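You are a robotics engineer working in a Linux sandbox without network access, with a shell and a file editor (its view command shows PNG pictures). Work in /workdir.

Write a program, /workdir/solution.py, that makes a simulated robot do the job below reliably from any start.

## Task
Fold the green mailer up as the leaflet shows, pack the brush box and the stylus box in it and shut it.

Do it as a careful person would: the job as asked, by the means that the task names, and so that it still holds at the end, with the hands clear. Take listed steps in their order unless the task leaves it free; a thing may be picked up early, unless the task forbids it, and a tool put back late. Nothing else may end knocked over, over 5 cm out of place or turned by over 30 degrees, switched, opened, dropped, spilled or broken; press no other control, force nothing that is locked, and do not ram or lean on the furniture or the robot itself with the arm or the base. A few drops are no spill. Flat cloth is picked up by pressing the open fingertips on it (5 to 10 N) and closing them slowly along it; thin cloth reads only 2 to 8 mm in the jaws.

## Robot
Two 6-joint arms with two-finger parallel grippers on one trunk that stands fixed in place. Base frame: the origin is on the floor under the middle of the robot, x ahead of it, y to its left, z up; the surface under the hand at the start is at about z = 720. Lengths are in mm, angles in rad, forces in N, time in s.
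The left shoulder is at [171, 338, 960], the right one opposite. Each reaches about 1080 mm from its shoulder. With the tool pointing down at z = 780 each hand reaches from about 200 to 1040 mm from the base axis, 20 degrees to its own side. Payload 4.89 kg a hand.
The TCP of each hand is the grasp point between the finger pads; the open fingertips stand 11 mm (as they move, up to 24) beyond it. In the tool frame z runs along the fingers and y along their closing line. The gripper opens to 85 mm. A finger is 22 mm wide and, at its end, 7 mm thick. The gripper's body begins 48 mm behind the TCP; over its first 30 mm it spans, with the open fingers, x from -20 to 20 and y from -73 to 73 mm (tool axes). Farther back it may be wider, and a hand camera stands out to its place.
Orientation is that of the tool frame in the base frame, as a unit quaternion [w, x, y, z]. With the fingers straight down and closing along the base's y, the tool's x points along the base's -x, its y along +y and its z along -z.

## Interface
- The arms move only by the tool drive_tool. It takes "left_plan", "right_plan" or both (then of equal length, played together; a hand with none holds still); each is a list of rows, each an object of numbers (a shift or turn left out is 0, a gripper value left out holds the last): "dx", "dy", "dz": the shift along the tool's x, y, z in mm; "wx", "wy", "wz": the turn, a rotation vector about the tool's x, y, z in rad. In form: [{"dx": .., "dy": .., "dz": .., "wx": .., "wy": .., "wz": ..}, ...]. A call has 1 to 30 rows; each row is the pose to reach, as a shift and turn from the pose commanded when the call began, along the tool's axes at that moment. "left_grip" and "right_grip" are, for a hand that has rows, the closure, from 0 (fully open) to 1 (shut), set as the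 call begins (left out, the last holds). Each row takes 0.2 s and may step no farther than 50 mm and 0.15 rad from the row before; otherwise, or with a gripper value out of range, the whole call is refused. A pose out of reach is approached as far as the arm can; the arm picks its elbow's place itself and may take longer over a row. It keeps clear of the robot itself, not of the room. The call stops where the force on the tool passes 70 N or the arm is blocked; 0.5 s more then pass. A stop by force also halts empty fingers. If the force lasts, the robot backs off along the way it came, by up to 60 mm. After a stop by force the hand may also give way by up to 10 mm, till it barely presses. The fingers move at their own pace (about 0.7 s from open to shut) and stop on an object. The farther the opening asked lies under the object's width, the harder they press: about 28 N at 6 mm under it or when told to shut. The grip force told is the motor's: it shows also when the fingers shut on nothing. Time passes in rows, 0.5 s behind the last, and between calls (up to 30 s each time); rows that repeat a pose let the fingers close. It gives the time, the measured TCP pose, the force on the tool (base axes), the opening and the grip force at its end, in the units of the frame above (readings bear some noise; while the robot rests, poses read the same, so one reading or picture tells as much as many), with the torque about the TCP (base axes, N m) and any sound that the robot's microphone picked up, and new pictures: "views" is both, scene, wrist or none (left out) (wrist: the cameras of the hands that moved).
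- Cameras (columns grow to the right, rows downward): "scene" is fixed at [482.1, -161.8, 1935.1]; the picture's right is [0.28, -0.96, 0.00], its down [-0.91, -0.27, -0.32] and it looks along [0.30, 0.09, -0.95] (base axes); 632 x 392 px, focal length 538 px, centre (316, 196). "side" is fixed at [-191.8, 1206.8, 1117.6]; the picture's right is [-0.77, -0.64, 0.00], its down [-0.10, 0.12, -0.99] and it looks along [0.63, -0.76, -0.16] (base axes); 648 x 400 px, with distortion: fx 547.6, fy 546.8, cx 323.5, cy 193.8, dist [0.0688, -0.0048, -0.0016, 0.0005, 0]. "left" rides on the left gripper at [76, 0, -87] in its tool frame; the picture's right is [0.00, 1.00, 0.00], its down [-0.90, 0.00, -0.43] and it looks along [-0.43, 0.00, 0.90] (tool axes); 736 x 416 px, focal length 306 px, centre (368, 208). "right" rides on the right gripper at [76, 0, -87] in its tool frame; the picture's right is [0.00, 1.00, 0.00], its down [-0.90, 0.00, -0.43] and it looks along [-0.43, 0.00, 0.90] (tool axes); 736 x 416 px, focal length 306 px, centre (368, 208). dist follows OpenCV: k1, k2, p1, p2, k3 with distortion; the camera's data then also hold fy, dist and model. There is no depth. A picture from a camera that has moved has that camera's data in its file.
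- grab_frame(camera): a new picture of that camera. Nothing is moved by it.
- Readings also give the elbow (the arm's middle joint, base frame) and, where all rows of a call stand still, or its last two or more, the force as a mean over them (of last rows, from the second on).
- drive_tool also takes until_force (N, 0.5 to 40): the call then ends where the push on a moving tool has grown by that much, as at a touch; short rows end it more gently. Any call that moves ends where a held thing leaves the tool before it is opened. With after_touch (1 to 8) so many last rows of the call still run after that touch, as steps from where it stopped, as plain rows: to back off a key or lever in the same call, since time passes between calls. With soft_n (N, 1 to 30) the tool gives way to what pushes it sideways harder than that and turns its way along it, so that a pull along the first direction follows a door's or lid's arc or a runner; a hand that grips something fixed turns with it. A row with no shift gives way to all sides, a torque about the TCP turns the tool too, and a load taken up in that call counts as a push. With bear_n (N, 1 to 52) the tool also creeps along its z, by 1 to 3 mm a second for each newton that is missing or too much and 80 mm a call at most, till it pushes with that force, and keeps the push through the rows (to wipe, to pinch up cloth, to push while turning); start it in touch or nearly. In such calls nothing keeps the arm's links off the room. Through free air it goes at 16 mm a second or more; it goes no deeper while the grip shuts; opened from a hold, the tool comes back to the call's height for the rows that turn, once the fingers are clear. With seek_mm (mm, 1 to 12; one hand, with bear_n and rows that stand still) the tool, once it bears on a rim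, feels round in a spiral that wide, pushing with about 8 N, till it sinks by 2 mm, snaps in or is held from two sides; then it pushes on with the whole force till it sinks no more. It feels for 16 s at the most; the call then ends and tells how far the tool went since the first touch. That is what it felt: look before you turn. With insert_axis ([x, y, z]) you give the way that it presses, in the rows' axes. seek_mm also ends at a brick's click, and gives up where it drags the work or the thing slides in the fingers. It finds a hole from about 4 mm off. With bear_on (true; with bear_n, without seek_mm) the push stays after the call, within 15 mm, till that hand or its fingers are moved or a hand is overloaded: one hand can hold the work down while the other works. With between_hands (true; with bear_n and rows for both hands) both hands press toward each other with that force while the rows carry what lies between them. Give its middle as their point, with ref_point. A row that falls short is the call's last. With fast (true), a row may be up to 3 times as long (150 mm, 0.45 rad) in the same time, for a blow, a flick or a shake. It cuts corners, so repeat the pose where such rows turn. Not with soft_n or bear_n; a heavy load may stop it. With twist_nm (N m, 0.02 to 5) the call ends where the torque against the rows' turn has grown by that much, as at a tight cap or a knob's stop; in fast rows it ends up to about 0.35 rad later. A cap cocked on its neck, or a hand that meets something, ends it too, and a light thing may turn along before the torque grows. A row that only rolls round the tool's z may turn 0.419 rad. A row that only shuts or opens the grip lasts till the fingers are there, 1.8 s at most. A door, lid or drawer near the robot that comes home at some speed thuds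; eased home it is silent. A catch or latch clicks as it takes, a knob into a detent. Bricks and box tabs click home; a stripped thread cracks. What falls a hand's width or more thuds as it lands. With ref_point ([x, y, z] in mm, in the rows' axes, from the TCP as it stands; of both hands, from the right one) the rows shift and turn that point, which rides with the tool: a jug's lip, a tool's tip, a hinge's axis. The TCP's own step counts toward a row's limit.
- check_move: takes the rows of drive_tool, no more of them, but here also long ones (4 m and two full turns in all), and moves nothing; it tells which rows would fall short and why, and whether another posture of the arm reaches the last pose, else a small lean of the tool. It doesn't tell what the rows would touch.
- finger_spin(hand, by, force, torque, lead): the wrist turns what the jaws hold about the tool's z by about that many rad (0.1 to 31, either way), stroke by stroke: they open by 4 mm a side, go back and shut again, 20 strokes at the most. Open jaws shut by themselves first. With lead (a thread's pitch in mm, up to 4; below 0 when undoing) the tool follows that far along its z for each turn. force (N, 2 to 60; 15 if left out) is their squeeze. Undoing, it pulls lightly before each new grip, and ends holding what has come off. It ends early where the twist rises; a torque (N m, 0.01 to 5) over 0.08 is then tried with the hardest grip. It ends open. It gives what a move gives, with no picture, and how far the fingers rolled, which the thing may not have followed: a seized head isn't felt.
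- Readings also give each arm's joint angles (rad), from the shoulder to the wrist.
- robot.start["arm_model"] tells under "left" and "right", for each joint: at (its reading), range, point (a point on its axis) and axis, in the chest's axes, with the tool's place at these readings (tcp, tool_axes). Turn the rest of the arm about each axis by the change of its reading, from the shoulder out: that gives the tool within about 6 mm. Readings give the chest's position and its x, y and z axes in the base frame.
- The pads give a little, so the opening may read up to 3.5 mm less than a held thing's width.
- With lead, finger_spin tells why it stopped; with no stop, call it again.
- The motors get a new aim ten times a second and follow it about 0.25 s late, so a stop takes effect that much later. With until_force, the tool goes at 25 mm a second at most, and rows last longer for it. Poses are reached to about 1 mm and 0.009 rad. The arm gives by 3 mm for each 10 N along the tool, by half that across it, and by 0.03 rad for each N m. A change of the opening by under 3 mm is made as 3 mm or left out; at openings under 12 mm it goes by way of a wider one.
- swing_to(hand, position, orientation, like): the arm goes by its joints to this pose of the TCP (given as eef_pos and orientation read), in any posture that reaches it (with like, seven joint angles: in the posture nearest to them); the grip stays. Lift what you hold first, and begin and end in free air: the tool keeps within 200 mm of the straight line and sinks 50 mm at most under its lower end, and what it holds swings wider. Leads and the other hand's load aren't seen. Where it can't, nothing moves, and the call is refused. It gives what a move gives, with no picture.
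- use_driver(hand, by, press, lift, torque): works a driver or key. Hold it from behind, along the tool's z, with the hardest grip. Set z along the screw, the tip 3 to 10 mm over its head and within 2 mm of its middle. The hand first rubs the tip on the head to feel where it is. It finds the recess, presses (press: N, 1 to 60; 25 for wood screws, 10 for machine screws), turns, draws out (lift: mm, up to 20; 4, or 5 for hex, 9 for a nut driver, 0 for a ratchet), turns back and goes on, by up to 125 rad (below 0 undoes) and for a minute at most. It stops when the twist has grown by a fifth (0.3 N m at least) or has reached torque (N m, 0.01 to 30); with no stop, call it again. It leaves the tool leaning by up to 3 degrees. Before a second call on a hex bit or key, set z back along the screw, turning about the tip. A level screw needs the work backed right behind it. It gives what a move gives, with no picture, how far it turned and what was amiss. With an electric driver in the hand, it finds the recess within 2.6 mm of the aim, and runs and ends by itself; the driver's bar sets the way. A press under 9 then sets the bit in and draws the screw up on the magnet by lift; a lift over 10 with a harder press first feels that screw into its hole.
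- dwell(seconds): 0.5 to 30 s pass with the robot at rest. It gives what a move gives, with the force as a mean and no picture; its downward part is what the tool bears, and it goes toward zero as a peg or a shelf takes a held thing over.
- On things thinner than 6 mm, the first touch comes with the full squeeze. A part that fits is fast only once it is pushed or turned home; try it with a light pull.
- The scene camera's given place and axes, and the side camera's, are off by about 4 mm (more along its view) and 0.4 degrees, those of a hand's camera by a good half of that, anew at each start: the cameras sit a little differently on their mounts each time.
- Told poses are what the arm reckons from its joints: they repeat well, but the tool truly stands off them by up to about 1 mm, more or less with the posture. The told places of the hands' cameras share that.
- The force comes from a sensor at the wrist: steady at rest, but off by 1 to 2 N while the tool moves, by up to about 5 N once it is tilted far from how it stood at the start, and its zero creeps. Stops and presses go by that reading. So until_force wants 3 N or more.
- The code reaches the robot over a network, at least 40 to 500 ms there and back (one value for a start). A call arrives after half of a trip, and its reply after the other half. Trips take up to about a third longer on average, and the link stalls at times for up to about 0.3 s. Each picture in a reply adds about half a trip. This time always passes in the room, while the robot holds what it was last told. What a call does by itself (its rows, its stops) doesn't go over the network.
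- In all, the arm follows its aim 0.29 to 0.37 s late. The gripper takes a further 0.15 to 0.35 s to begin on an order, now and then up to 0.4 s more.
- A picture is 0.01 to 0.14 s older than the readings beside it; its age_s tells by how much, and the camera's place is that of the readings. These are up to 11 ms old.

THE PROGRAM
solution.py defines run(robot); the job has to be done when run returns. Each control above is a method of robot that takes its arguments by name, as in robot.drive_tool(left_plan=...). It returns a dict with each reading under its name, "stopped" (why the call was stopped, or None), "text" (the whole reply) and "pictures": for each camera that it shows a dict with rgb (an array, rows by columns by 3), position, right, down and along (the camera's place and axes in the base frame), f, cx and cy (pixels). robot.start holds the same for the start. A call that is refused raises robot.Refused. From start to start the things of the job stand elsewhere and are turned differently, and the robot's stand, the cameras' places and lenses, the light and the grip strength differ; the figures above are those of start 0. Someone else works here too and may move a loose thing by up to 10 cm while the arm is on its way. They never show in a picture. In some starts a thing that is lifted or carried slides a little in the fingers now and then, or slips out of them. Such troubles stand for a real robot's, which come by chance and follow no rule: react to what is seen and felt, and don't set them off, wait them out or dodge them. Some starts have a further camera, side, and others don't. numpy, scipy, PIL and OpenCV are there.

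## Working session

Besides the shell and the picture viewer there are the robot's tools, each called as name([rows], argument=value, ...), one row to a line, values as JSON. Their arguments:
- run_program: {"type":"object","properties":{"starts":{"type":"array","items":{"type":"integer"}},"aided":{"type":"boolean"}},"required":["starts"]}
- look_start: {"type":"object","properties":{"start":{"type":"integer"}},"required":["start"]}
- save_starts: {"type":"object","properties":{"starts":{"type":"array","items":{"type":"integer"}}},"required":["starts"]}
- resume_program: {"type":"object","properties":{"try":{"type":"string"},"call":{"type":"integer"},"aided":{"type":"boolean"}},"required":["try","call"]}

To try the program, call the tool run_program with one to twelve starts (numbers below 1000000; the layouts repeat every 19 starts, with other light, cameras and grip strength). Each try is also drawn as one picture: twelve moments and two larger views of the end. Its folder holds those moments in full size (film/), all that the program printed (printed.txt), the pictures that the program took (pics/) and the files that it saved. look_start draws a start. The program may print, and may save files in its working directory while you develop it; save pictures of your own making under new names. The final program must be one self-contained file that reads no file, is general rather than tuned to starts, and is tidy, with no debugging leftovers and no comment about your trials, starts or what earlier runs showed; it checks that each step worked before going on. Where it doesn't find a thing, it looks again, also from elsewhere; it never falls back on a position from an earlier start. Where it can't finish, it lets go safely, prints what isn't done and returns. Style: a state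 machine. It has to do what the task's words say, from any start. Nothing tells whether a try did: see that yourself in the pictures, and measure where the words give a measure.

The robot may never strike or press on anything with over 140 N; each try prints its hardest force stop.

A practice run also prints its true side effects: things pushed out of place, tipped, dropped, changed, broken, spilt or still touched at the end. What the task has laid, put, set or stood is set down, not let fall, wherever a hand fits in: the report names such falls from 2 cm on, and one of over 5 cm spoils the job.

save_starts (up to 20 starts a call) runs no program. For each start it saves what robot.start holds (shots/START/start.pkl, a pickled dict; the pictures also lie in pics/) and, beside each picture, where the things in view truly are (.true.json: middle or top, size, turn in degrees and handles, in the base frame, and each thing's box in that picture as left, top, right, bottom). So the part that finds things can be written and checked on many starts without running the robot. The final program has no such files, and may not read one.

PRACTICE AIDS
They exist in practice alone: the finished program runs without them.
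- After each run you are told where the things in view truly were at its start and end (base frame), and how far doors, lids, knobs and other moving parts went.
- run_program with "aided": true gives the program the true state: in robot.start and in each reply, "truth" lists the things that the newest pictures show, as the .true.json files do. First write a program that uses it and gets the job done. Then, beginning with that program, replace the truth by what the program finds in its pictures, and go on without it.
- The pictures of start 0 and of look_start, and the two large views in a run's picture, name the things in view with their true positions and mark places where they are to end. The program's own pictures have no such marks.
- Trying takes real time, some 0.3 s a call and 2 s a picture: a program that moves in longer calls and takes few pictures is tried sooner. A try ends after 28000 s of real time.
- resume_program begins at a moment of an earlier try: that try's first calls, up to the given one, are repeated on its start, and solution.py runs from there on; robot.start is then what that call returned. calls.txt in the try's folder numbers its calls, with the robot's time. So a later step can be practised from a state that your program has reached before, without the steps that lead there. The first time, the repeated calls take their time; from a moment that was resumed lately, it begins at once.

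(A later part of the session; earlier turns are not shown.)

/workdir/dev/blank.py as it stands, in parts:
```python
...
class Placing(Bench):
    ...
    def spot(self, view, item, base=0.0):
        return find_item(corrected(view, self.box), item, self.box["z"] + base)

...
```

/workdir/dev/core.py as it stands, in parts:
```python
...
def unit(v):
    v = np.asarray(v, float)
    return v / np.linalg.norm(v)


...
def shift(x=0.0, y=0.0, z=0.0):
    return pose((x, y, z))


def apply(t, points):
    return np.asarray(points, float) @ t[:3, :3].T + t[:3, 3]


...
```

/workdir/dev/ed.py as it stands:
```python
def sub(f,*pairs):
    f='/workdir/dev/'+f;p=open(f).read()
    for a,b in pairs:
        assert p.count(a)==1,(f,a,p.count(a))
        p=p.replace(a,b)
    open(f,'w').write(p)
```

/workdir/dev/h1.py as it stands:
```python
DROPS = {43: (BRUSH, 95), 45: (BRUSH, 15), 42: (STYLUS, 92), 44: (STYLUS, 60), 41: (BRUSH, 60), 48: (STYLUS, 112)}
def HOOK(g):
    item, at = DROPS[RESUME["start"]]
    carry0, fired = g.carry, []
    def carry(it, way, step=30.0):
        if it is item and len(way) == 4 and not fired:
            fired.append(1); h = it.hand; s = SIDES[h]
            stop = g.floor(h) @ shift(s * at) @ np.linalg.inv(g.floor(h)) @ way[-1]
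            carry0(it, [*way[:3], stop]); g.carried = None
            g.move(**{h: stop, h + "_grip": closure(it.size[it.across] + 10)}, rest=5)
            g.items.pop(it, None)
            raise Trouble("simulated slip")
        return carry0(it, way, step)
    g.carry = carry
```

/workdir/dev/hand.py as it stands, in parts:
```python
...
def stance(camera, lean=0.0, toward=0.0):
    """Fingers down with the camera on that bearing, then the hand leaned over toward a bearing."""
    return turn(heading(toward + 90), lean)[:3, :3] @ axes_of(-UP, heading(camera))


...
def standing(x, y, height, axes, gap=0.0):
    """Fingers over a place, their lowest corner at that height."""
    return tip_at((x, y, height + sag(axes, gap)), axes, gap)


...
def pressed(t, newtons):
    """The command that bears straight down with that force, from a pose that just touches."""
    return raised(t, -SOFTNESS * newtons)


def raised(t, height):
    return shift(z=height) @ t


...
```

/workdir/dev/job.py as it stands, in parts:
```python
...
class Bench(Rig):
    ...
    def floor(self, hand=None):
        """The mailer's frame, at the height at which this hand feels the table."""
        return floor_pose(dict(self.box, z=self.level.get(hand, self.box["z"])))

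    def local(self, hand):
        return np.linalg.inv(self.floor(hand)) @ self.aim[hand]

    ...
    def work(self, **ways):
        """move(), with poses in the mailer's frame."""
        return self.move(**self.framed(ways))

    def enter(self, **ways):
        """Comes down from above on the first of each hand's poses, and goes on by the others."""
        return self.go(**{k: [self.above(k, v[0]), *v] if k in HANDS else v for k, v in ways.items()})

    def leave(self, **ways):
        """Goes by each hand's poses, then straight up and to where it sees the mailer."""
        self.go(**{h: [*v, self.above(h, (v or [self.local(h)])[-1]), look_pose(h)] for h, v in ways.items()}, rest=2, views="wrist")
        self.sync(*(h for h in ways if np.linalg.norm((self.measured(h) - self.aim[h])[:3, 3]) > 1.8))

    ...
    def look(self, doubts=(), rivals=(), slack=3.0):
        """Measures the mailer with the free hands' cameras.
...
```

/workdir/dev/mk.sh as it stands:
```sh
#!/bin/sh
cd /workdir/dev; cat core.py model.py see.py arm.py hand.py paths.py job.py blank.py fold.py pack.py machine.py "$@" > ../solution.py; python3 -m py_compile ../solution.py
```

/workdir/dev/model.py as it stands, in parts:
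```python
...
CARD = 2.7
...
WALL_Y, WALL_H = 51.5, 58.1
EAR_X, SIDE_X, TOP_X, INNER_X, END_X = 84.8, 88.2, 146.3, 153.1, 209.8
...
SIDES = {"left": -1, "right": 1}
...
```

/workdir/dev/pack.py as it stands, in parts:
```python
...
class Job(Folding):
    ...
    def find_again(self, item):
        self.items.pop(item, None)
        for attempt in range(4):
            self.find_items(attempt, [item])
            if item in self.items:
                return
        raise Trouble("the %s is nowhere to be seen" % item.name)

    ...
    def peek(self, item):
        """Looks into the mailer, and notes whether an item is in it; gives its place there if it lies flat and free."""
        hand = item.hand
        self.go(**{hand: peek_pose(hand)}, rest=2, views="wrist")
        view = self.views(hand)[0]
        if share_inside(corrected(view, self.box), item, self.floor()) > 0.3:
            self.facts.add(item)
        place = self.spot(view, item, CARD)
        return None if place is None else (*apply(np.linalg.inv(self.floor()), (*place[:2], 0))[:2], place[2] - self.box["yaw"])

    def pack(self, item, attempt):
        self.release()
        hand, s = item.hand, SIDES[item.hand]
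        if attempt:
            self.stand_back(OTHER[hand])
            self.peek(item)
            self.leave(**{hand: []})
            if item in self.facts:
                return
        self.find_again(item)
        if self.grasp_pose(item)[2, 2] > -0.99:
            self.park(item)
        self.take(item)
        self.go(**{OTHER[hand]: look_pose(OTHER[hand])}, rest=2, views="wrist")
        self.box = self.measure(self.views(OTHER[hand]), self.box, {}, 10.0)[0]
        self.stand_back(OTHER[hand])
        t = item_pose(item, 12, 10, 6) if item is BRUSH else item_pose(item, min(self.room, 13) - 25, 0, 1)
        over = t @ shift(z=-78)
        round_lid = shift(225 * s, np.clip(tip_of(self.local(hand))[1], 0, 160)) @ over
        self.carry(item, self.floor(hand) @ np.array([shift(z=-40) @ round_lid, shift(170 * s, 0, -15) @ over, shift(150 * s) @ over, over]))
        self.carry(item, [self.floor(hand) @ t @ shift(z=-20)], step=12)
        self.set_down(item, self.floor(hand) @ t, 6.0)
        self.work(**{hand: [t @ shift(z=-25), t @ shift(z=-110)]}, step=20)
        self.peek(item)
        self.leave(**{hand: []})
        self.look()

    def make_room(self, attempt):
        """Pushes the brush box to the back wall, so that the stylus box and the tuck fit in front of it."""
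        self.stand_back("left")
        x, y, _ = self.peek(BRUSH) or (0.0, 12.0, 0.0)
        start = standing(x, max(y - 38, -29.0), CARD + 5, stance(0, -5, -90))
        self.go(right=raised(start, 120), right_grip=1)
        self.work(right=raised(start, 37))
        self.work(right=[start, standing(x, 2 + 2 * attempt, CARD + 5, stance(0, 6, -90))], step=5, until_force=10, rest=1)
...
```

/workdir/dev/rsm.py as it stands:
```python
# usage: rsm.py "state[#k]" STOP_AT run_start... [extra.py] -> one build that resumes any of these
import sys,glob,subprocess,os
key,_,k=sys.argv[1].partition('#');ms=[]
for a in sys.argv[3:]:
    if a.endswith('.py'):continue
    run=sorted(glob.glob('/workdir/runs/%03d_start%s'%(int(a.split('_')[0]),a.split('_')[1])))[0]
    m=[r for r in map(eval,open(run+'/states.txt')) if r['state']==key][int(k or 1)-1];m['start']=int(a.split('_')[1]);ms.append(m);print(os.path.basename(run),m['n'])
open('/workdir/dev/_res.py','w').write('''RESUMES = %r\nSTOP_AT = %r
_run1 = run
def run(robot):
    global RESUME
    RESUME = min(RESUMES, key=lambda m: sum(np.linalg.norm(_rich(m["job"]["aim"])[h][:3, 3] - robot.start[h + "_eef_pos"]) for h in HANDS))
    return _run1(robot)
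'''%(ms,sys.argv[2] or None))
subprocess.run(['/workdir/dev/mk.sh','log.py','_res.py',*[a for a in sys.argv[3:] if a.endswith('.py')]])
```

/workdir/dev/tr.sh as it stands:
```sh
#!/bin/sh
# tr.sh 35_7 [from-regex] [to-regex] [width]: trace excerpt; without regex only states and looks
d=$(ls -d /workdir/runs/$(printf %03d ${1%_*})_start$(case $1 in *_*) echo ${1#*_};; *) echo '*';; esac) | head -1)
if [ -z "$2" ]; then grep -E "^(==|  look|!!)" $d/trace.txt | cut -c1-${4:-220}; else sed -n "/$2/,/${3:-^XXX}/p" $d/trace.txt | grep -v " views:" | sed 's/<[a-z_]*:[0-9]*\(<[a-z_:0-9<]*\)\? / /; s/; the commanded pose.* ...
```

resume_program(try="052_start42", call=201, aided=true)

```text
start 42: the program ran to its end; ended at 807 s after 94 calls; force stops 0; side effects: post stylus was dropped, not set down; stylus box was let fall 8 cm into its place; picture: runs/063_start42/film.png
truly, at the start (base frame, mm): green mailer middle [786.0, -95.0, 721.0], turned 34.0 degrees; brush box middle [901.0, -335.0, 729.0], turned -25.0 degrees; green mailer inside top [784.0, -92.0, 723.0], turned 34.0 degrees; stylus box middle [900.0, 218.0, 729.0], turned -83.0 degrees; green mailer tuck flap middle [656.0, 100.0, 721.0], turned to -0.0 degrees (shut 90.0, open 0.0); green mailer right lid wing middle [779.0, 92.0, 721.0], turned to 0.0 degrees (shut 90.0, open 0.0); green mailer left inner wall middle [635.0, -196.0, 721.0], turned to -0.0 degrees (shut 90.0, open 0.0); green mailer lid middle [698.0, 37.0, 721.0], turned to -0.0 degrees (shut 90.0, open 0.0); green mailer left wall top middle [662.0, -179.0, 721.0], turned to -0.0 degrees (shut 90.0, open 0.0); green mailer left lid wing middle [616.0, -17.0, 721.0], turned to 0.0 degrees (shut 90.0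, open 0.0); green mailer left outer wall middle [689.0, -161.0, 721.0], turned to -0.0 degrees (shut 90.0, open 0.0); green mailer left front ear middle [741.0, -221.0, 721.0], turned to -0.0 degrees (shut 90.0, open 0.0); green mailer right back ear middle [832.0, 30.0, 721.0], turned to 0.0 degrees (shut 90.0, open 0.0); green mailer back wall middle [742.0, -28.0, 721.0], turned to -0.0 degrees (shut 90.0, open 0.0); green mailer left back ear middle [653.0, -89.0, 721.0], turned to 0.0 degrees (shut 90.0, open 0.0)
truly, at the end (base frame, mm): green mailer middle [678.0, -22.0, 721.0], turned -58.0 degrees; brush box middle [705.0, -7.0, 732.0], turned 121.0 degrees; green mailer inside top [682.0, -20.0, 723.0], turned -58.0 degrees; stylus box middle [592.0, 94.0, 729.0], turned 121.0 degrees; green mailer right lid wing middle [798.0, -63.0, 822.0], turned to 0.0 degrees (shut 90.0, open 0.0); green mailer left lid wing middle [693.0, 103.0, 822.0], turned to 1.3 degrees (shut 90.0, open 0.0); green mailer right wall top middle [724.0, -94.0, 780.0], turned to 81.1 degrees (shut 90.0, open 0.0); green mailer left wall top middle [633.0, 50.0, 779.0], turned to 93.8 degrees (shut 90.0, open 0.0); green mailer tuck flap middle [780.0, 42.0, 884.0], turned to -0.0 degrees (shut 90.0, open 0.0); green mailer right front ear middle [699.0, -110.0, 749.0], turned to 89.4 degrees (shut 90.0, open 0.0); green mailer lid middle [746.0, 20.0, 821.0], turned to -32.4 degrees (shut 90.0, open 0.0); green mailer left front ear middle [608.0, 34.0, 749.0], turned to 89.4 degrees (shut 90.0, open 0.0); green mailer right inner wall middle [722.0, -91.0, 752.0], turned to 98.1 degrees (shut 90.0, open 0.0); green mailer right outer wall middle [725.0, -97.0, 751.0], turned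 to 89.6 degrees (shut 90.0, open 0.0); green mailer left outer wall middle [631.0, 53.0, 751.0], turned to 89.5 degrees (shut 90.0, open 0.0); green mailer left inner wall middle [635.0, 46.0, 751.0], turned to 85.5 degrees (shut 90.0, open 0.0)
truly, parts that move: green mailer tuck flap turns from 90 (shut) to 0 (open) degrees: -0 at the start, -0 to -0 on the way, -0 at the end; green mailer right lid wing turns from 90 (shut) to 0 (open) degrees: 0 at the start, 0 to 0 on the way, 0 at the end; green mailer left inner wall turns from 90 (shut) to 0 (open) degrees: -0 at the start, -0 to 102 on the way, 85.5 at the end; green mailer lid turns from 90 (shut) to 0 (open) degrees: -0 at the start, -57.7 to 34.7 on the way, -32.4 at the end; green mailer left wall top turns from 90 (shut) to 0 (open) degrees: -0 at the start, -0 to 94.1 on the way, 93.8 at the end; green mailer left lid wing turns from 90 (shut) to 0 (open) degrees: 0 at the start, -0.9 to 4 on the way, 1.3 at the end; green mailer left outer wall turns from 90 (shut) to 0 (open) degrees: -0 at the start, -0 to 90.5 on the way, 89.5 at the end; green mailer left front ear turns from 90 (shut) to 0 (open) degrees: -0 at the start, -43.2 to 154.4 on the way, 89.4 at the end
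[239] pack the stylus box: simulated slip
[251] pack the stylus box: a finger met something beside the stylus box
[263] pack the stylus box: a finger met something beside the stylus box
[275] pack the stylus box: a finger met something beside the stylus box
[287] pack the stylus box: a finger met something beside the stylus box
not done: pack the stylus box
t807 fmax2 repeats: {'place the blank': 2, 'pack the stylus box': 5}
```

```bash
cd /workdir/dev && ./tr.sh 62_43 "pack the brush" "pack the stylus" 190 | grep -v "^2[23][0-9] " | head -60
```

```text
== pack the brush box #1 call 220 t697
!! simulated slip
240 t737.0 leave:959 L7 p[-135.2  -66.   290.3] f[-0.1  0.2  0.5] g30.0 R7 p[134.5 -66.1 292.6] f[-0.7 -0.  -0.9] g45.6
  look(1.5s) 240: x=678 y=-22 z=720 yaw=-59 lid=-32 tuck=2
== pack the brush box #2 call 240 t737
241 t740.4 stand_back:964 L4 p[-265.   -65.9  291.2] f[0.7 0.2 0.7] g30.0
242 t742.6 peek:1573 R7 p[-25.8 -12.1 202.3] f[ 0.1  0.1 -0.2] g45.6
243 t745.0 leave:959 R7 p[134.5 -66.1 292.8] f[-0.8  0.2 -0.6] g45.6
245 t748.9 approach:1507<<genexpr>:1523 R11 p[ 233.3 -160.7  113.2] f[-0.2  0.2  0. ] g56.8
246 t750.9 approach:1510<<genexpr>:1523 R5 p[ 233.1 -161.   250.1] f[-0.5  0.1 -0.5] g56.8
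248 t757.5 approach:1507<<genexpr>:1523 R27 p[178.1   4.2 113.3] f[0.  0.6 0.6] g56.8
249 t759.3 approach:1507<<genexpr>:1523 R4 p[191.   -8.3  46.3] f[-0.5  0.4 -0.2] g56.8
250 t760.5 take:1526 R1 p[190.6  -8.   38.7] f[-0.4  0.1  0.1] g56.8
251 t762.6 take:1527 R6 p[191.2  -8.6   8. ] f[0.2 0.1 0.3] g56.8
252 t765.0 take:1529 R6 p[191.2  -8.4   4.9] f[-0.3  0.2 -0.3] g35.6
253 t767.0 carry:1537 R6 p[191.   -8.2  45. ] f[-0.4  0.1 -1.4] g35.6
254 t768.9 pack:1593 L5 p[-135.4  -66.1  290.1] f[-0.4  0.6  0.8] g30.0
255 t770.7 stand_back:964 L4 p[-265.8  -66.   290.8] f[0.6 0.7 0.7] g30.0
256 t777.6 carry:1537 R30 p[119.8  -0.6  93.8] f[ 0.5  0.  -0.9] g35.6
257 t779.4 carry:1537 R5 p[-0.4 -1.  93.1] f[ 0.5 -0.4 -0.8] g35.6
258 t781.5 carry:1537 R6 p[-0.1  8.5 35.8] f[ 0.1 -0.5 -0.1] g35.6
259 t783.4 set_down:1546 R5 p[ 0.1 12.5 15.9] f[ 0.1 -0.3 -0.4] g35.6
260 t785.8 set_down:1547 R6 p[ 0.  12.3 16.8] f[ 0.3 -0.2  0.4] g42.3
261 t788.1 pack:1602 R7 p[ -0.5  -6.6 125.6] f[ 0.2 -0.5 -0.6] g42.3
262 t789.8 peek:1573 R4 p[-25.2 -12.8 201.5] f[-0.7  0.1 -1.2] g42.3
263 t792.2 leave:959 R7 p[134.3 -66.  292. ] f[-0.5 -0.1 -1. ] g42.3
  look(0.1s) 264: lid=-32(-0) tuck=-0(+2) rt=82(+8) ri=98(-8) x=677(-0.3) y=-22(+0.6) yaw=-59(+0.2) brush[ 1.4 14.2 12.1] y1 t180
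== make room #1 call 264 t792
265 t795.0 peek:1573 R7 p[-25.2 -12.1 201.7] f[ 0.2  0.5 -0.3] g42.3
266 t797.0 make_room:1612 R2 p[  1.8 -23.5 128.1] f[-0.9  0.4  0. ] g0.0
267 t798.5 make_room:1613 R3 p[  2.1 -23.4  44.7] f[-0.8  0.6 -0.3] g0.0
268 t802.1 make_room:1614 R14 p[2.2 1.4 8.4] f[ 0.1 -0.3 -0.6] g0.0
269 t804.4 make_room:1616 R7 p[  2.   -6.4 118.7] f[ 0.1  0.  -0.6] g0.0
270 t806.0 peek:1573 R4 p[-25.5 -12.7 199.9] f[ 0.2  0.5 -0.8] g0.0
271 t808.4 leave:959 R7 p[134.8 -65.7 290. ] f[-0.7 -0.  -0.6] g0.0
  look(0.1s) 272: lid=-32(+0) tuck=-0(+0) rt=82(+8) ri=98(-8) x=677(-0.7) y=-22(+0.7) yaw=-59(+0.3) brush[ 1.  30.7 12.1] y-0 t180
== pack the stylus box #1 call 272 t808
```

```bash
cd /workdir/dev && cat > /tmp/e.py <<'E'
exec(open('ed.py').read())
sub('pack.py',('''        place = self.spot(view, item, CARD)
        return None if place is None else (*apply(np.linalg.inv(self.floor()), (*place[:2], 0))[:2], place[2] - self.box["yaw"])

''','''        place = self.spot(view, item, CARD)
        return None if place is None or item not in self.facts else self.in_frame(place)

    def in_frame(self, place):
        return (*apply(np.linalg.inv(self.floor()), (*place[:2], 0))[:2], place[2] - self.box["yaw"])

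    def drag(self, item, x, y, way):
        """Slides an item that the fingers cannot get round, by pressing on its top."""
        hand = item.hand
        top = standing(x, y, item.size[2], stance(90 - 90 * SIDES[hand]))
        self.enter(**{hand: [raised(top, 45)], hand + "_grip": 1}, rest=1)
        if self.work(**{hand: raised(top, -4)}, step=3, until_force=4):
            t = pressed(self.local(hand), 6)
            self.work(**{hand: [t, shift(*way) @ t]}, step=8, rest=1)
        self.leave(**{hand: []})
        self.look()

    def check_inside(self, item):
        """Looks whether an item is in the mailer, and keeps it off the walls along which the wings and the tuck come down."""
        for _ in range(3):
            x, y, _ = self.peek(item) or (0.0, 0.0, 0.0)
            if abs(x) < 14 and y > -20:
                break
            self.drag(item, x, y, (-x, max(0.0, -12 - y)))
        self.leave(**{item.hand: []})
        self.look()

    def free_of_mailer(self, item):
        """Finds an item on the table, and draws it away if it lies too near the mailer to be gripped."""
        self.find_again(item)
        x, y, _ = self.in_frame(self.items[item])
        away = np.array([x, y]) - np.clip((x, y), (-SIDE_X, -WALL_Y), (SIDE_X, WALL_Y))
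        if 10 < (distance := np.linalg.norm(away)) < 85:
            self.drag(item, x, y, (110 - distance) * unit(away))
            self.find_again(item)

'''),('''            self.peek(item)
            self.leave(**{hand: []})
            if item in self.facts:
                return
        self.find_again(item)
''','''            self.check_inside(item)
            if item in self.facts:
                return
        self.free_of_mailer(item)
'''),('''        self.peek(item)
        self.leave(**{hand: []})
        self.look()

    def make_room''','''        self.check_inside(item)

    def make_room'''))
E
python3 /tmp/e.py; python3 rsm.py "pack the brush box" "" 52_43 52_45 52_42 52_44 52_41 52_48 h1.py
```

```text
052_start43 220
052_start45 230
052_start42 201
052_start44 206
052_start41 201
052_start48 228
```

resume_program(try="052_start42", call=201, aided=true)

```text
start 42: the program ran to its end; ended at 872 s after 100 calls; force stops 0; side effects: none; picture: runs/064_start42/film.png
truly, at the start (base frame, mm): green mailer middle [786.0, -95.0, 721.0], turned 34.0 degrees; brush box middle [901.0, -335.0, 729.0], turned -25.0 degrees; green mailer inside top [784.0, -92.0, 723.0], turned 34.0 degrees; stylus box middle [900.0, 218.0, 729.0], turned -83.0 degrees; green mailer tuck flap middle [656.0, 100.0, 721.0], turned to -0.0 degrees (shut 90.0, open 0.0); green mailer right lid wing middle [779.0, 92.0, 721.0], turned to 0.0 degrees (shut 90.0, open 0.0); green mailer left inner wall middle [635.0, -196.0, 721.0], turned to -0.0 degrees (shut 90.0, open 0.0); green mailer lid middle [698.0, 37.0, 721.0], turned to -0.0 degrees (shut 90.0, open 0.0); green mailer left wall top middle [662.0, -179.0, 721.0], turned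 to -0.0 degrees (shut 90.0, open 0.0); green mailer left lid wing middle [616.0, -17.0, 721.0], turned to 0.0 degrees (shut 90.0, open 0.0); green mailer left outer wall middle [689.0, -161.0, 721.0], turned to -0.0 degrees (shut 90.0, open 0.0); green mailer left front ear middle [741.0, -221.0, 721.0], turned to -0.0 degrees (shut 90.0, open 0.0); green mailer right back ear middle [832.0, 30.0, 721.0], turned to 0.0 degrees (shut 90.0, open 0.0); green mailer back wall middle [742.0, -28.0, 721.0], turned to -0.0 degrees (shut 90.0, open 0.0); green mailer left back ear middle [653.0, -89.0, 721.0], turned to 0.0 degrees (shut 90.0, open 0.0)
truly, at the end (base frame, mm): green mailer middle [681.0, -19.0, 721.0], turned -58.0 degrees; brush box middle [707.0, -5.0, 732.0], turned 122.0 degrees; green mailer right wall top middle [726.0, -91.0, 779.0], turned to 93.4 degrees (shut 90.0, open 0.0); green mailer left wall top middle [636.0, 54.0, 779.0], turned to 93.8 degrees (shut 90.0, open 0.0); green mailer right lid wing middle [722.0, -85.0, 757.0], turned to 88.9 degrees (shut 90.0, open 0.0); green mailer left lid wing middle [640.0, 47.0, 757.0], turned to 88.9 degrees (shut 90.0, open 0.0); green mailer right outer wall middle [727.0, -94.0, 751.0], turned to 89.5 degrees (shut 90.0, open 0.0); green mailer right inner wall middle [724.0, -88.0, 751.0], turned to 85.9 degrees (shut 90.0, open 0.0); green mailer left outer wall middle [634.0, 56.0, 751.0], turned to 89.5 degrees (shut 90.0, open 0.0); green mailer left inner wall middle [638.0, 50.0, 751.0], turned to 85.5 degrees (shut 90.0, open 0.0); green mailer lid middle [681.0, -19.0, 779.0], turned to 90.0 degrees (shut 90.0, open 0.0); green mailer tuck flap middle [639.0, -45.0, 752.0], turned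 to 89.6 degrees (shut 90.0, open 0.0); green mailer front wall middle [637.0, -46.0, 750.0], turned to 89.2 degrees (shut 90.0, open 0.0); green mailer back wall middle [724.0, 8.0, 751.0], turned to 91.2 degrees (shut 90.0, open 0.0)
truly, parts that move: green mailer tuck flap turns from 90 (shut) to 0 (open) degrees: -0 at the start, -0 to 118.7 on the way, 89.6 at the end; green mailer right lid wing turns from 90 (shut) to 0 (open) degrees: 0 at the start, 0 to 91.7 on the way, 88.9 at the end; green mailer left inner wall turns from 90 (shut) to 0 (open) degrees: -0 at the start, -0 to 85.5 on the way, 85.5 at the end; green mailer lid turns from 90 (shut) to 0 (open) degrees: -0 at the start, -32.7 to 90 on the way, 90 at the end; green mailer left wall top turns from 90 (shut) to 0 (open) degrees: -0 at the start, -0 to 94 on the way, 93.8 at the end; green mailer left lid wing turns from 90 (shut) to 0 (open) degrees: 0 at the start, 0 to 92.1 on the way, 88.9 at the end; green mailer left outer wall turns from 90 (shut) to 0 (open) degrees: -0 at the start, -0 to 89.6 on the way, 89.5 at the end; green mailer left front ear turns from 90 (shut) to 0 (open) degrees: -0 at the start, -0 to 89.4 on the way, 89.4 at the end
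[239] pack the stylus box: simulated slip
DONE
t872 fmax12 repeats: {'place the blank': 2, 'pack the stylus box': 2}
```

resume_program(try="052_start44", call=206, aided=true)

```text
start 44: the program ran to its end; ended at 836 s after 77 calls; force stops 0; side effects: post stylus was dropped, not set down; stylus box was let fall 8 cm into its place; picture: runs/065_start44/film.png
truly, at the start (base frame, mm): green mailer middle [827.0, 71.0, 721.0], turned 106.0 degrees; brush box middle [919.0, -265.0, 729.0], turned -69.0 degrees; green mailer inside top [823.0, 70.0, 723.0], turned 106.0 degrees; stylus box middle [931.0, 275.0, 729.0], turned -87.0 degrees; green mailer left lid wing middle [699.0, -66.0, 721.0], turned to 0.0 degrees (shut 90.0, open 0.0); green mailer right inner wall middle [778.0, 246.0, 721.0], turned to -0.0 degrees (shut 90.0, open 0.0); green mailer right lid wing middle [647.0, 123.0, 721.0], turned to 0.0 degrees (shut 90.0, open 0.0); green mailer right back ear middle [722.0, 154.0, 721.0], turned to 0.0 degrees (shut 90.0, open 0.0); green mailer right wall top middle [787.0, 216.0, 721.0], turned to -0.0 degrees (shut 90.0, open 0.0); green mailer tuck flap middle [601.0, 8.0, 721.0], turned to -0.0 degrees (shut 90.0, open 0.0); green mailer right outer wall middle [795.0, 185.0, 721.0], turned to -0.0 degrees (shut 90.0, open 0.0); green mailer left back ear middle [779.0, -53.0, 721.0], turned to 0.0 degrees (shut 90.0, open 0.0); green mailer lid middle [673.0, 28.0, 721.0], turned to -0.0 degrees (shut 90.0, open 0.0); green mailer right front ear middle [874.0, 196.0, 721.0], turned to -0.0 degrees (shut 90.0, open 0.0); green mailer left inner wall middle [876.0, -103.0, 721.0], turned to -0.0 degrees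 (shut 90.0, open 0.0); green mailer back wall middle [749.0, 50.0, 721.0], turned to -0.0 degrees (shut 90.0, open 0.0)
truly, at the end (base frame, mm): green mailer middle [688.0, -18.0, 721.0], turned -59.0 degrees; brush box middle [714.0, -4.0, 732.0], turned 121.0 degrees; green mailer inside top [692.0, -16.0, 723.0], turned -59.0 degrees; stylus box middle [672.0, -23.0, 732.0], turned 122.0 degrees; green mailer right wall top middle [731.0, -91.0, 779.0], turned to 94.6 degrees (shut 90.0, open 0.0); green mailer left wall top middle [645.0, 55.0, 779.0], turned to 93.8 degrees (shut 90.0, open 0.0); green mailer right lid wing middle [728.0, -84.0, 757.0], turned to 88.9 degrees (shut 90.0, open 0.0); green mailer right front ear middle [706.0, -106.0, 749.0], turned to 89.4 degrees (shut 90.0, open 0.0); green mailer left lid wing middle [649.0, 49.0, 757.0], turned to 88.9 degrees (shut 90.0, open 0.0); green mailer left front ear middle [620.0, 40.0, 749.0], turned to 89.4 degrees (shut 90.0, open 0.0); green mailer right outer wall middle [733.0, -94.0, 751.0], turned to 89.5 degrees (shut 90.0, open 0.0); green mailer left outer wall middle [643.0, 58.0, 751.0], turned to 89.5 degrees (shut 90.0, open 0.0); green mailer right inner wall middle [729.0, -88.0, 751.0], turned to 84.7 degrees (shut 90.0, open 0.0); green mailer left inner wall middle [647.0, 52.0, 751.0], turned to 85.5 degrees (shut 90.0, open 0.0); green mailer lid middle [689.0, -18.0, 778.0], turned to 90.2 degrees (shut 90.0, open 0.0); green mailer right back ear middle [756.0, -77.0, 749.0], turned to 89.5 degrees (shut 90.0, open 0.0)
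truly, parts that move: green mailer left lid wing turns from 90 (shut) to 0 (open) degrees: 0 at the start, -1 to 92.3 on the way, 88.9 at the end; green mailer right inner wall turns from 90 (shut) to 0 (open) degrees: -0 at the start, -0 to 109.6 on the way, 84.7 at the end; green mailer right lid wing turns from 90 (shut) to 0 (open) degrees: 0 at the start, 0 to 91.4 on the way, 88.9 at the end; green mailer right back ear turns from 90 (shut) to 0 (open) degrees: 0 at the start, -22.7 to 153.6 on the way, 89.5 at the end; green mailer right wall top turns from 90 (shut) to 0 (open) degrees: -0 at the start, -0.4 to 98.4 on the way, 94.6 at the end; green mailer tuck flap turns from 90 (shut) to 0 (open) degrees: -0 at the start, -0 to 120.2 on the way, 89.4 at the end; green mailer right outer wall turns from 90 (shut) to 0 (open) degrees: -0 at the start, -0 to 90.5 on the way, 89.5 at the end; green mailer left back ear turns from 90 (shut) to 0 (open) degrees: 0 at the start, -22.7 to 151.9 on the way, 89.5 at the end
[245] pack the stylus box: simulated slip
DONE
t836 fmax14 repeats: {'place the blank': 2, 'pack the stylus box': 2}
```

```bash
cd /workdir/dev && ./tr.sh 65_44 "pack the stylus" "fold the wings" 190 | tail -22; ./tr.sh 64_42 "pack the stylus" "fold the wings" 190 | grep -A1 "drag"
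```

```text
236 t692.8 approach:1507<<genexpr>:1523 L17 p[-121.8  369.   114.1] f[0.3 1.6 0.6] g74.9
237 t694.4 approach:1507<<genexpr>:1523 L4 p[-121.5  365.8   47.8] f[0.  1.7 0.3] g74.9
238 t695.5 take:1526 L1 p[-120.9  366.4   39.5] f[-0.2  1.5  0.5] g74.9
239 t697.5 take:1527 L6 p[-121.   366.3    9.9] f[-0.3  2.   0.2] g74.9
240 t699.8 take:1529 L6 p[-120.9  366.2    4.9] f[-0.4  2.1  2.5] g54.2
241 t701.8 carry:1537 L6 p[-121.1  366.1   44.5] f[-0.2  2.  -0.4] g54.2
242 t703.2 pack:1625 R3 p[134.7 -65.9 290. ] f[ 0.2 -0.5 -0.2] g0.0
243 t704.8 stand_back:964 R4 p[265.3 -65.7 290.1] f[ 0.6 -0.4 -1. ] g0.0
244 t709.6 carry:1537 L20 p[-59.7 -13.5  85.9] f[-0.5  1.9  0.4] g54.2
245 t712.0 carry:1891 L6 p[-59.8 -13.4  88.4] f[-0.3  2.2  0.6] g65.5
!! simulated slip
246 t713.7 recover:1660 L5 p[-59.8 -13.4  88.3] f[-0.1  2.1  0.6] g65.5 R5 p[265.  -65.5 290.1] f[ 0.5 -0.4 -0.2] g0.0
247 t715.5 recover:1661 L5 p[-59.8 -13.2 158.6] f[-0.1  2.2  0.3] g65.5 R5 p[265.  -65.6 290.1] f[ 0.2 -0.7 -0.3] g0.0
248 t716.9 recover:1662 L3 p[-60.4 -12.6 252.5] f[-0.2  1.5  0.4] g65.5 R3 p[264.9 -65.6 290.1] f[ 0.4 -0.6 -0.1] g0.0
249 t720.2 leave:959 L13 p[-136.5  -66.   296.4] f[-0.6  2.1  0.2] g65.5 R13 p[135.2 -65.5 290. ] f[ 0.6 -0.8 -0.4] g0.0
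  look(1.4s) 249: lid=-32(-0) tuck=-0(+3) lt=94(-4) li=85(+5) rt=95(-5) ri=84(+6) x=683(-0.4) y=-22(+0.2) yaw=-58(+0.2) brush[ 1.2 32.  12.5] y179 t0 stylus[ -3.9 -16.5  12.5] y180 t180
== pack the stylus box #2 call 249 t720
250 t723.3 stand_back:964 R4 p[264.7 -66.2 290. ] f[-0.1 -0.1 -1. ] g0.0
251 t725.5 peek:1573 L7 p[ 24.5 -11.8 207.2] f[-0.5  2.3  0.4] g65.5
252 t727.7 leave:959 L7 p[-136.3  -66.   296.6] f[-0.6  1.7  0.8] g65.5
  look(0.1s) 253: lid=-32(+0) tuck=-0(+2) lt=94(-4) li=85(+5) rt=95(-5) x=683(-0.4) y=-22(+0.2) yaw=-58(+0.0) brush[ 1.2 31.8 12.5] y179 t0 stylus[ -4.  -16.6  12.5] y180 t180
== fold the wings #1 call 253 t728
250 t722.2 drag:1588 L17 p[-142.   -11.9   17.8] f[ 0.3 -0.7  1.2] g0.0 STOP row 17 (left hand): the force on the tool changed by as much as was asked
251 t724.9 drag:1590 L10 p[-197.4  -12.6   17.7] f[ 2.8 -0.1  5.9] g0.0
252 t728.0 leave:959 L12 p[-134.8  -66.3  290.5] f[-0.   0.1  0.4] g0.0
```

```bash
cd /workdir/dev && sed -i 's/44: (STYLUS, 60)/44: (STYLUS, 44)/; s/45: (BRUSH, 15)/45: (BRUSH, 23)/' h1.py && python3 rsm.py "pack the brush box" "fold the tuck" 52_45 52_44 h1.py
```

```text
052_start45 230
052_start44 206
```

resume_program(try="052_start44", call=206, aided=true)

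```text
start 44: the program ran to its end; ended at 808 s after 78 calls; force stops 0; side effects: post stylus was dropped, not set down; stylus box was let fall 8 cm into its place; picture: runs/066_start44/film.png
truly, at the start (base frame, mm): green mailer middle [827.0, 71.0, 721.0], turned 106.0 degrees; brush box middle [919.0, -265.0, 729.0], turned -69.0 degrees; green mailer inside top [823.0, 70.0, 723.0], turned 106.0 degrees; stylus box middle [931.0, 275.0, 729.0], turned -87.0 degrees; green mailer left lid wing middle [699.0, -66.0, 721.0], turned to 0.0 degrees (shut 90.0, open 0.0); green mailer right inner wall middle [778.0, 246.0, 721.0], turned to -0.0 degrees (shut 90.0, open 0.0); green mailer right lid wing middle [647.0, 123.0, 721.0], turned to 0.0 degrees (shut 90.0, open 0.0); green mailer right back ear middle [722.0, 154.0, 721.0], turned to 0.0 degrees (shut 90.0, open 0.0); green mailer right wall top middle [787.0, 216.0, 721.0], turned to -0.0 degrees (shut 90.0, open 0.0); green mailer tuck flap middle [601.0, 8.0, 721.0], turned to -0.0 degrees (shut 90.0, open 0.0); green mailer right outer wall middle [795.0, 185.0, 721.0], turned to -0.0 degrees (shut 90.0, open 0.0); green mailer left back ear middle [779.0, -53.0, 721.0], turned to 0.0 degrees (shut 90.0, open 0.0); green mailer lid middle [673.0, 28.0, 721.0], turned to -0.0 degrees (shut 90.0, open 0.0); green mailer right front ear middle [874.0, 196.0, 721.0], turned to -0.0 degrees (shut 90.0, open 0.0); green mailer left inner wall middle [876.0, -103.0, 721.0], turned to -0.0 degrees (shut 90.0, open 0.0); green mailer back wall middle [749.0, 50.0, 721.0], turned to -0.0 degrees (shut 90.0, open 0.0)
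truly, at the end (base frame, mm): green mailer middle [763.0, -132.0, 721.0], turned -59.0 degrees; brush box middle [788.0, -118.0, 732.0], turned 121.0 degrees; green mailer inside top [766.0, -130.0, 723.0], turned -59.0 degrees; stylus box middle [723.0, -103.0, 732.0], turned -61.0 degrees; green mailer tuck flap middle [727.0, -154.0, 864.0], turned to -0.0 degrees (shut 90.0, open 0.0); green mailer right lid wing middle [802.0, -199.0, 798.0], turned to 87.8 degrees (shut 90.0, open 0.0); green mailer left lid wing middle [722.0, -66.0, 798.0], turned to 87.8 degrees (shut 90.0, open 0.0); green mailer right wall top middle [807.0, -205.0, 779.0], turned to 94.6 degrees (shut 90.0, open 0.0); green mailer left wall top middle [719.0, -59.0, 779.0], turned to 94.1 degrees (shut 90.0, open 0.0); green mailer lid middle [774.0, -125.0, 813.0], turned to 46.0 degrees (shut 90.0, open 0.0); green mailer right outer wall middle [809.0, -208.0, 751.0], turned to 89.5 degrees (shut 90.0, open 0.0); green mailer left outer wall middle [717.0, -56.0, 751.0], turned to 89.5 degrees (shut 90.0, open 0.0); green mailer right inner wall middle [805.0, -201.0, 751.0], turned to 84.7 degrees (shut 90.0, open 0.0); green mailer left inner wall middle [721.0, -62.0, 751.0], turned to 85.2 degrees (shut 90.0, open 0.0); green mailer right back ear middle [831.0, -190.0, 749.0], turned to 89.5 degrees (shut 90.0, open 0.0); green mailer front wall middle [719.0, -159.0, 750.0], turned to 90.0 degrees (shut 90.0, open 0.0)
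truly, parts that move: green mailer left lid wing turns from 90 (shut) to 0 (open) degrees: 0 at the start, 0 to 92.4 on the way, 87.8 at the end; green mailer right inner wall turns from 90 (shut) to 0 (open) degrees: -0 at the start, -0 to 84.7 on the way, 84.7 at the end; green mailer right lid wing turns from 90 (shut) to 0 (open) degrees: 0 at the start, 0 to 91.8 on the way, 87.8 at the end; green mailer right back ear turns from 90 (shut) to 0 (open) degrees: 0 at the start, 0 to 89.5 on the way, 89.5 at the end; green mailer right wall top turns from 90 (shut) to 0 (open) degrees: -0 at the start, -0 to 94.8 on the way, 94.6 at the end; green mailer tuck flap turns from 90 (shut) to 0 (open) degrees: -0 at the start, -0 to -0 on the way, -0 at the end; green mailer right outer wall turns from 90 (shut) to 0 (open) degrees: -0 at the start, -0 to 89.6 on the way, 89.5 at the end; green mailer left back ear turns from 90 (shut) to 0 (open) degrees: 0 at the start, 0 to 89.4 on the way, 89.4 at the end
[245] pack the stylus box: simulated slip
t808 fmax9 repeats: {'place the blank': 2, 'pack the stylus box': 2}
```

resume_program(try="052_start45", call=230, aided=true)

```text
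start 45: the program ran to its end; ended at 886 s after 73 calls; force stops 0; side effects: post brush was dropped, not set down; brush box was let fall 7 cm into its place; picture: runs/067_start45/film.png
truly, at the start (base frame, mm): green mailer middle [826.0, -2.0, 721.0], turned 91.0 degrees; brush box middle [947.0, -244.0, 729.0], turned 63.0 degrees; green mailer inside top [822.0, -2.0, 723.0], turned 91.0 degrees; stylus box middle [931.0, 276.0, 729.0], turned -68.0 degrees; green mailer left lid wing middle [667.0, -102.0, 721.0], turned to 0.0 degrees (shut 90.0, open 0.0); green mailer right lid wing middle [665.0, 94.0, 721.0], turned to 0.0 degrees (shut 90.0, open 0.0); green mailer right back ear middle [745.0, 105.0, 721.0], turned to 0.0 degrees (shut 90.0, open 0.0); green mailer right inner wall middle [823.0, 180.0, 721.0], turned to -0.0 degrees (shut 90.0, open 0.0); green mailer left back ear middle [748.0, -110.0, 721.0], turned to 0.0 degrees (shut 90.0, open 0.0); green mailer right wall top middle [824.0, 148.0, 721.0], turned to -0.0 degrees (shut 90.0, open 0.0); green mailer right outer wall middle [824.0, 116.0, 721.0], turned to -0.0 degrees (shut 90.0, open 0.0); green mailer tuck flap middle [591.0, -5.0, 721.0], turned to -0.0 degrees (shut 90.0, open 0.0); green mailer lid middle [666.0, -4.0, 721.0], turned to -0.0 degrees (shut 90.0, open 0.0); green mailer left inner wall middle [828.0, -183.0, 721.0], turned to -0.0 degrees (shut 90.0, open 0.0); green mailer left wall top middle [827.0, -152.0, 721.0], turned to -0.0 degrees (shut 90.0, open 0.0); green mailer left outer wall middle [827.0, -119.0, 721.0], turned to -0.0 degrees (shut 90.0, open 0.0)
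truly, at the end (base frame, mm): green mailer middle [638.0, 35.0, 721.0], turned -59.0 degrees; brush box middle [654.0, 17.0, 732.0], turned 119.0 degrees; green mailer inside top [641.0, 37.0, 723.0], turned -59.0 degrees; stylus box middle [931.0, 276.0, 729.0], turned -68.0 degrees; green mailer left lid wing middle [654.0, 159.0, 822.0], turned to 1.3 degrees (shut 90.0, open 0.0); green mailer right lid wing middle [756.0, -8.0, 822.0], turned to 0.0 degrees (shut 90.0, open 0.0); green mailer left wall top middle [593.0, 107.0, 779.0], turned to 91.6 degrees (shut 90.0, open 0.0); green mailer right wall top middle [682.0, -38.0, 779.0], turned to 93.2 degrees (shut 90.0, open 0.0); green mailer tuck flap middle [739.0, 96.0, 885.0], turned to -0.0 degrees (shut 90.0, open 0.0); green mailer lid middle [705.0, 75.0, 822.0], turned to -31.6 degrees (shut 90.0, open 0.0); green mailer right front ear middle [657.0, -53.0, 749.0], turned to 89.4 degrees (shut 90.0, open 0.0); green mailer left outer wall middle [592.0, 110.0, 751.0], turned to 89.5 degrees (shut 90.0, open 0.0); green mailer right outer wall middle [684.0, -41.0, 751.0], turned to 89.5 degrees (shut 90.0, open 0.0); green mailer left inner wall middle [595.0, 104.0, 751.0], turned to 87.7 degrees (shut 90.0, open 0.0); green mailer right inner wall middle [680.0, -35.0, 751.0], turned to 86.1 degrees (shut 90.0, open 0.0); green mailer right back ear middle [707.0, -23.0, 749.0], turned to 89.4 degrees (shut 90.0, open 0.0)
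truly, parts that move: green mailer left lid wing turns from 90 (shut) to 0 (open) degrees: 0 at the start, 0 to 9.7 on the way, 1.3 at the end; green mailer right lid wing turns from 90 (shut) to 0 (open) degrees: 0 at the start, 0 to 0 on the way, 0 at the end; green mailer right back ear turns from 90 (shut) to 0 (open) degrees: 0 at the start, -23 to 154.1 on the way, 89.4 at the end; green mailer right inner wall turns from 90 (shut) to 0 (open) degrees: -0 at the start, -0 to 109.4 on the way, 86.1 at the end; green mailer left back ear turns from 90 (shut) to 0 (open) degrees: 0 at the start, -23 to 151.7 on the way, 89.4 at the end; green mailer right wall top turns from 90 (shut) to 0 (open) degrees: -0 at the start, -0.4 to 98.7 on the way, 93.2 at the end; green mailer right outer wall turns from 90 (shut) to 0 (open) degrees: -0 at the start, -0 to 90.5 on the way, 89.5 at the end; green mailer tuck flap turns from 90 (shut) to 0 (open) degrees: -0 at the start, -0 to -0 on the way, -0 at the end
[241] pack the brush box: simulated slip
not done: make room
t885 fmax6 repeats: {'place the blank': 2, 'lift the front wall': 4, 'pack the brush box': 2, 'make room': 4}
```

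```bash
cd /workdir/dev && for r in 066_start44 067_start45; do grep -E "drag|look|==" ../runs/$r/trace.txt | cut -c1-210 | sed 's/lid=.*yaw=[^ ]*//'; done
```

```text
== pack the brush box #1 call 206 t626
226 t672.0 views:1010<_views:1804<look:1034<check_inside:1602<pack:1635
  look(0.1s) 226:  brush[ 0.6 13.1 12.5] y179 t0
== make room #1 call 226 t672
234 t687.3 views:1010<_views:1804<look:1034<make_room:1650
  look(0.1s) 234:  brush[ 1.2 31.4 12.5] y180 t0
== pack the stylus box #1 call 234 t687
  look(1.6s) 249:  brush[ 1.2 31.5 12.5] y179 t0 stylus[-45.7 -12.5  12.5] y-3 t0
== pack the stylus box #2 call 249 t720
252 t728.2 enter:955<drag:1587<check_inside:1600<pack:1618 L8 p[-46.3 -11.9  63. ] f[-0.1  1.7  0.1] g0.0
253 t732.2 drag:1588<check_inside:1600<pack:1618 L17 p[-46.3 -11.9  20.7] f[0.1 2.1 1.3] g0.0 STOP stopped in row 17 (left hand): the force on the tool changed by as much as was asked; the commanded pose now l
254 t734.6 drag:1590<check_inside:1600<pack:1618 L8 p[ -0.6 -11.2  20.6] f[-2.9  1.7  4.8] g0.0
255 t737.8 leave:959<drag:1591<check_inside:1600<pack:1618 L12 p[-134.5  -65.5  289.9] f[-0.5  1.9  0.7] g0.0
256 t737.8 views:1010<_views:1804<look:1034<drag:1592<check_inside:1600
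257 t737.8 views:1010<_views:1804<look:1039<drag:1592<check_inside:1600
  look(0.6s) 257:  brush[ 1.1 31.4 12.5] y179 t0 stylus[-45.8 -12.5  12.5] y-3 t0
259 t743.5 enter:955<drag:1587<check_inside:1600<pack:1618 L8 p[-45.7 -12.3  62.7] f[-0.   2.1  0.5] g0.0
260 t747.5 drag:1588<check_inside:1600<pack:1618 L17 p[-46.3 -12.2  20.6] f[0.1 1.7 1.7] g0.0 STOP stopped in row 17 (left hand): the force on the tool changed by as much as was asked; the commanded pose now l
261 t749.9 drag:1590<check_inside:1600<pack:1618 L8 p[ -0.4 -11.7  20.6] f[-2.5  2.4  4.9] g0.0
262 t753.1 leave:959<drag:1591<check_inside:1600<pack:1618 L12 p[-135.6  -65.6  289.9] f[-0.4  2.   0.9] g0.0
263 t753.1 views:1010<_views:1804<look:1034<drag:1592<check_inside:1600
264 t753.1 views:1010<_views:1804<look:1039<drag:1592<check_inside:1600
  look(0.6s) 264:  brush[ 1.2 31.1 12.5] y179 t0 stylus[-45.3 -11.9  12.5] y-2 t0
266 t758.8 enter:955<drag:1587<check_inside:1600<pack:1618 L8 p[-46.3 -11.8  63.4] f[0.  1.7 0.4] g0.0
267 t762.9 drag:1588<check_inside:1600<pack:1618 L17 p[-46.4 -12.1  20.7] f[-0.   2.6  1.8] g0.0 STOP stopped in row 17 (left hand): the force on the tool changed by as much as was asked; the commanded pose now
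268 t765.3 drag:1590<check_inside:1600<pack:1618 L8 p[ -0.9 -11.6  20.4] f[-2.8  2.8  5.6] g0.0
269 t768.4 leave:959<drag:1591<check_inside:1600<pack:1618 L12 p[-134.4  -64.9  290.4] f[-0.1  1.9  0.3] g0.0
270 t768.4 views:1010<_views:1804<look:1034<drag:1592<check_inside:1600
271 t768.4 views:1010<_views:1804<look:1039<drag:1592<check_inside:1600
  look(0.6s) 271:  brush[ 1.2 31.  12.5] y179 t0 stylus[-45.4 -11.9  12.5] y-2 t0
273 t770.9 views:1010<_views:1804<look:1034<check_inside:1602<pack:1618
  look(0.1s) 273:  brush[ 1.2 31.  12.5] y179 t0 stylus[-45.4 -11.9  12.5] y-2 t0
== fold the wings #1 call 273 t771
  look(1.1s) 284:  brush[ 1.1 29.5 12.5] y180 t0 stylus[-45.4 -18.3  12.5] y-2 t0
== pack the brush box #1 call 230 t732
  look(1.6s) 245:  brush[23.5  2.1 12.3] y177 t0
== pack the brush box #2 call 245 t765
248 t773.6 enter:955<drag:1587<check_inside:1600<pack:1618 R8 p[23.8  1.2 62.6] f[0.8 0.2 0.2] g0.0
249 t777.8 drag:1588<check_inside:1600<pack:1618 R17 p[23.8  1.7 20.9] f[0.3 0.1 0.9] g0.0 STOP stopped in row 17 (right hand): the force on the tool changed by as much as was asked; the commanded pose now 
250 t779.7 drag:1590<check_inside:1600<pack:1618 R5 p[ 1.2  1.8 20.7] f[ 2.9 -0.2  4.3] g0.0
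251 t783.0 leave:959<drag:1591<check_inside:1600<pack:1618 R12 p[135.1 -66.2 289.4] f[0.8 0.5 0.1] g0.0
252 t783.0 views:1010<_views:1804<look:1034<drag:1592<check_inside:1600
  look(0.1s) 252:  brush[23.3  2.2 12.3] y177 t0
254 t788.8 enter:955<drag:1587<check_inside:1600<pack:1618 R8 p[24.1  0.9 62.8] f[0.6 0.1 0.1] g0.0
255 t792.9 drag:1588<check_inside:1600<pack:1618 R17 p[24.4  0.8 20.9] f[0.4 0.  0.6] g0.0 STOP stopped in row 17 (right hand): the force on the tool changed by as much as was asked; the commanded pose now 
256 t795.0 drag:1590<check_inside:1600<pack:1618 R6 p[ 1.3  1.3 20.7] f[ 3.2 -0.2  4.6] g0.0
257 t798.3 leave:959<drag:1591<check_inside:1600<pack:1618 R12 p[135.1 -65.9 289.4] f[-0.1 -0.3 -0.1] g0.0
258 t798.3 views:1010<_views:1804<look:1034<drag:1592<check_inside:1600
  look(0.1s) 258:  brush[23.9  2.  12.3] y177 t0
260 t803.9 enter:955<drag:1587<check_inside:1600<pack:1618 R8 p[23.8  1.7 63.1] f[0.  0.  0.6] g0.0
261 t808.1 drag:1588<check_inside:1600<pack:1618 R17 p[23.6  1.9 20.7] f[0.1 0.3 1.9] g0.0 STOP stopped in row 17 (right hand): the force on the tool changed by as much as was asked; the commanded pose now 
262 t810.0 drag:1590<check_inside:1600<pack:1618 R5 p[ 0.8  2.  20.8] f[2.4 0.  4.9] g0.0
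263 t813.3 leave:959<drag:1591<check_inside:1600<pack:1618 R12 p[135.6 -65.6 289.9] f[ 0.6 -0.  -0.1] g0.0
264 t813.3 views:1010<_views:1804<look:1034<drag:1592<check_inside:1600
  look(0.1s) 264:  brush[22.8  1.5 12.3] y177 t0
266 t815.6 views:1010<_views:1804<look:1034<check_inside:1602<pack:1618
  look(0.1s) 266:  brush[22.8  1.5 12.3] y177 t0
== make room #1 call 266 t816
275 t832.4 views:1010<_views:1804<look:1034<make_room:1650
  look(0.1s) 275:  brush[23.2  3.6 12.3] y177 t0
== make room #2 call 275 t832
283 t847.7 views:1010<_views:1804<look:1034<make_room:1650
  look(0.1s) 283:  brush[23.   4.9 12.3] y179 t0
== make room #3 call 283 t848
291 t863.1 views:1010<_views:1804<look:1034<make_room:1650
  look(0.1s) 291:  brush[23.   5.  12.3] y179 t0
== make room #4 call 291 t863
299 t878.4 views:1010<_views:1804<look:1034<make_room:1650
  look(0.1s) 299:  brush[23.4  4.6 12.3] y178 t0
  look(1.7s) 303:  brush[23.4  4.8 12.3] y178 t0
```

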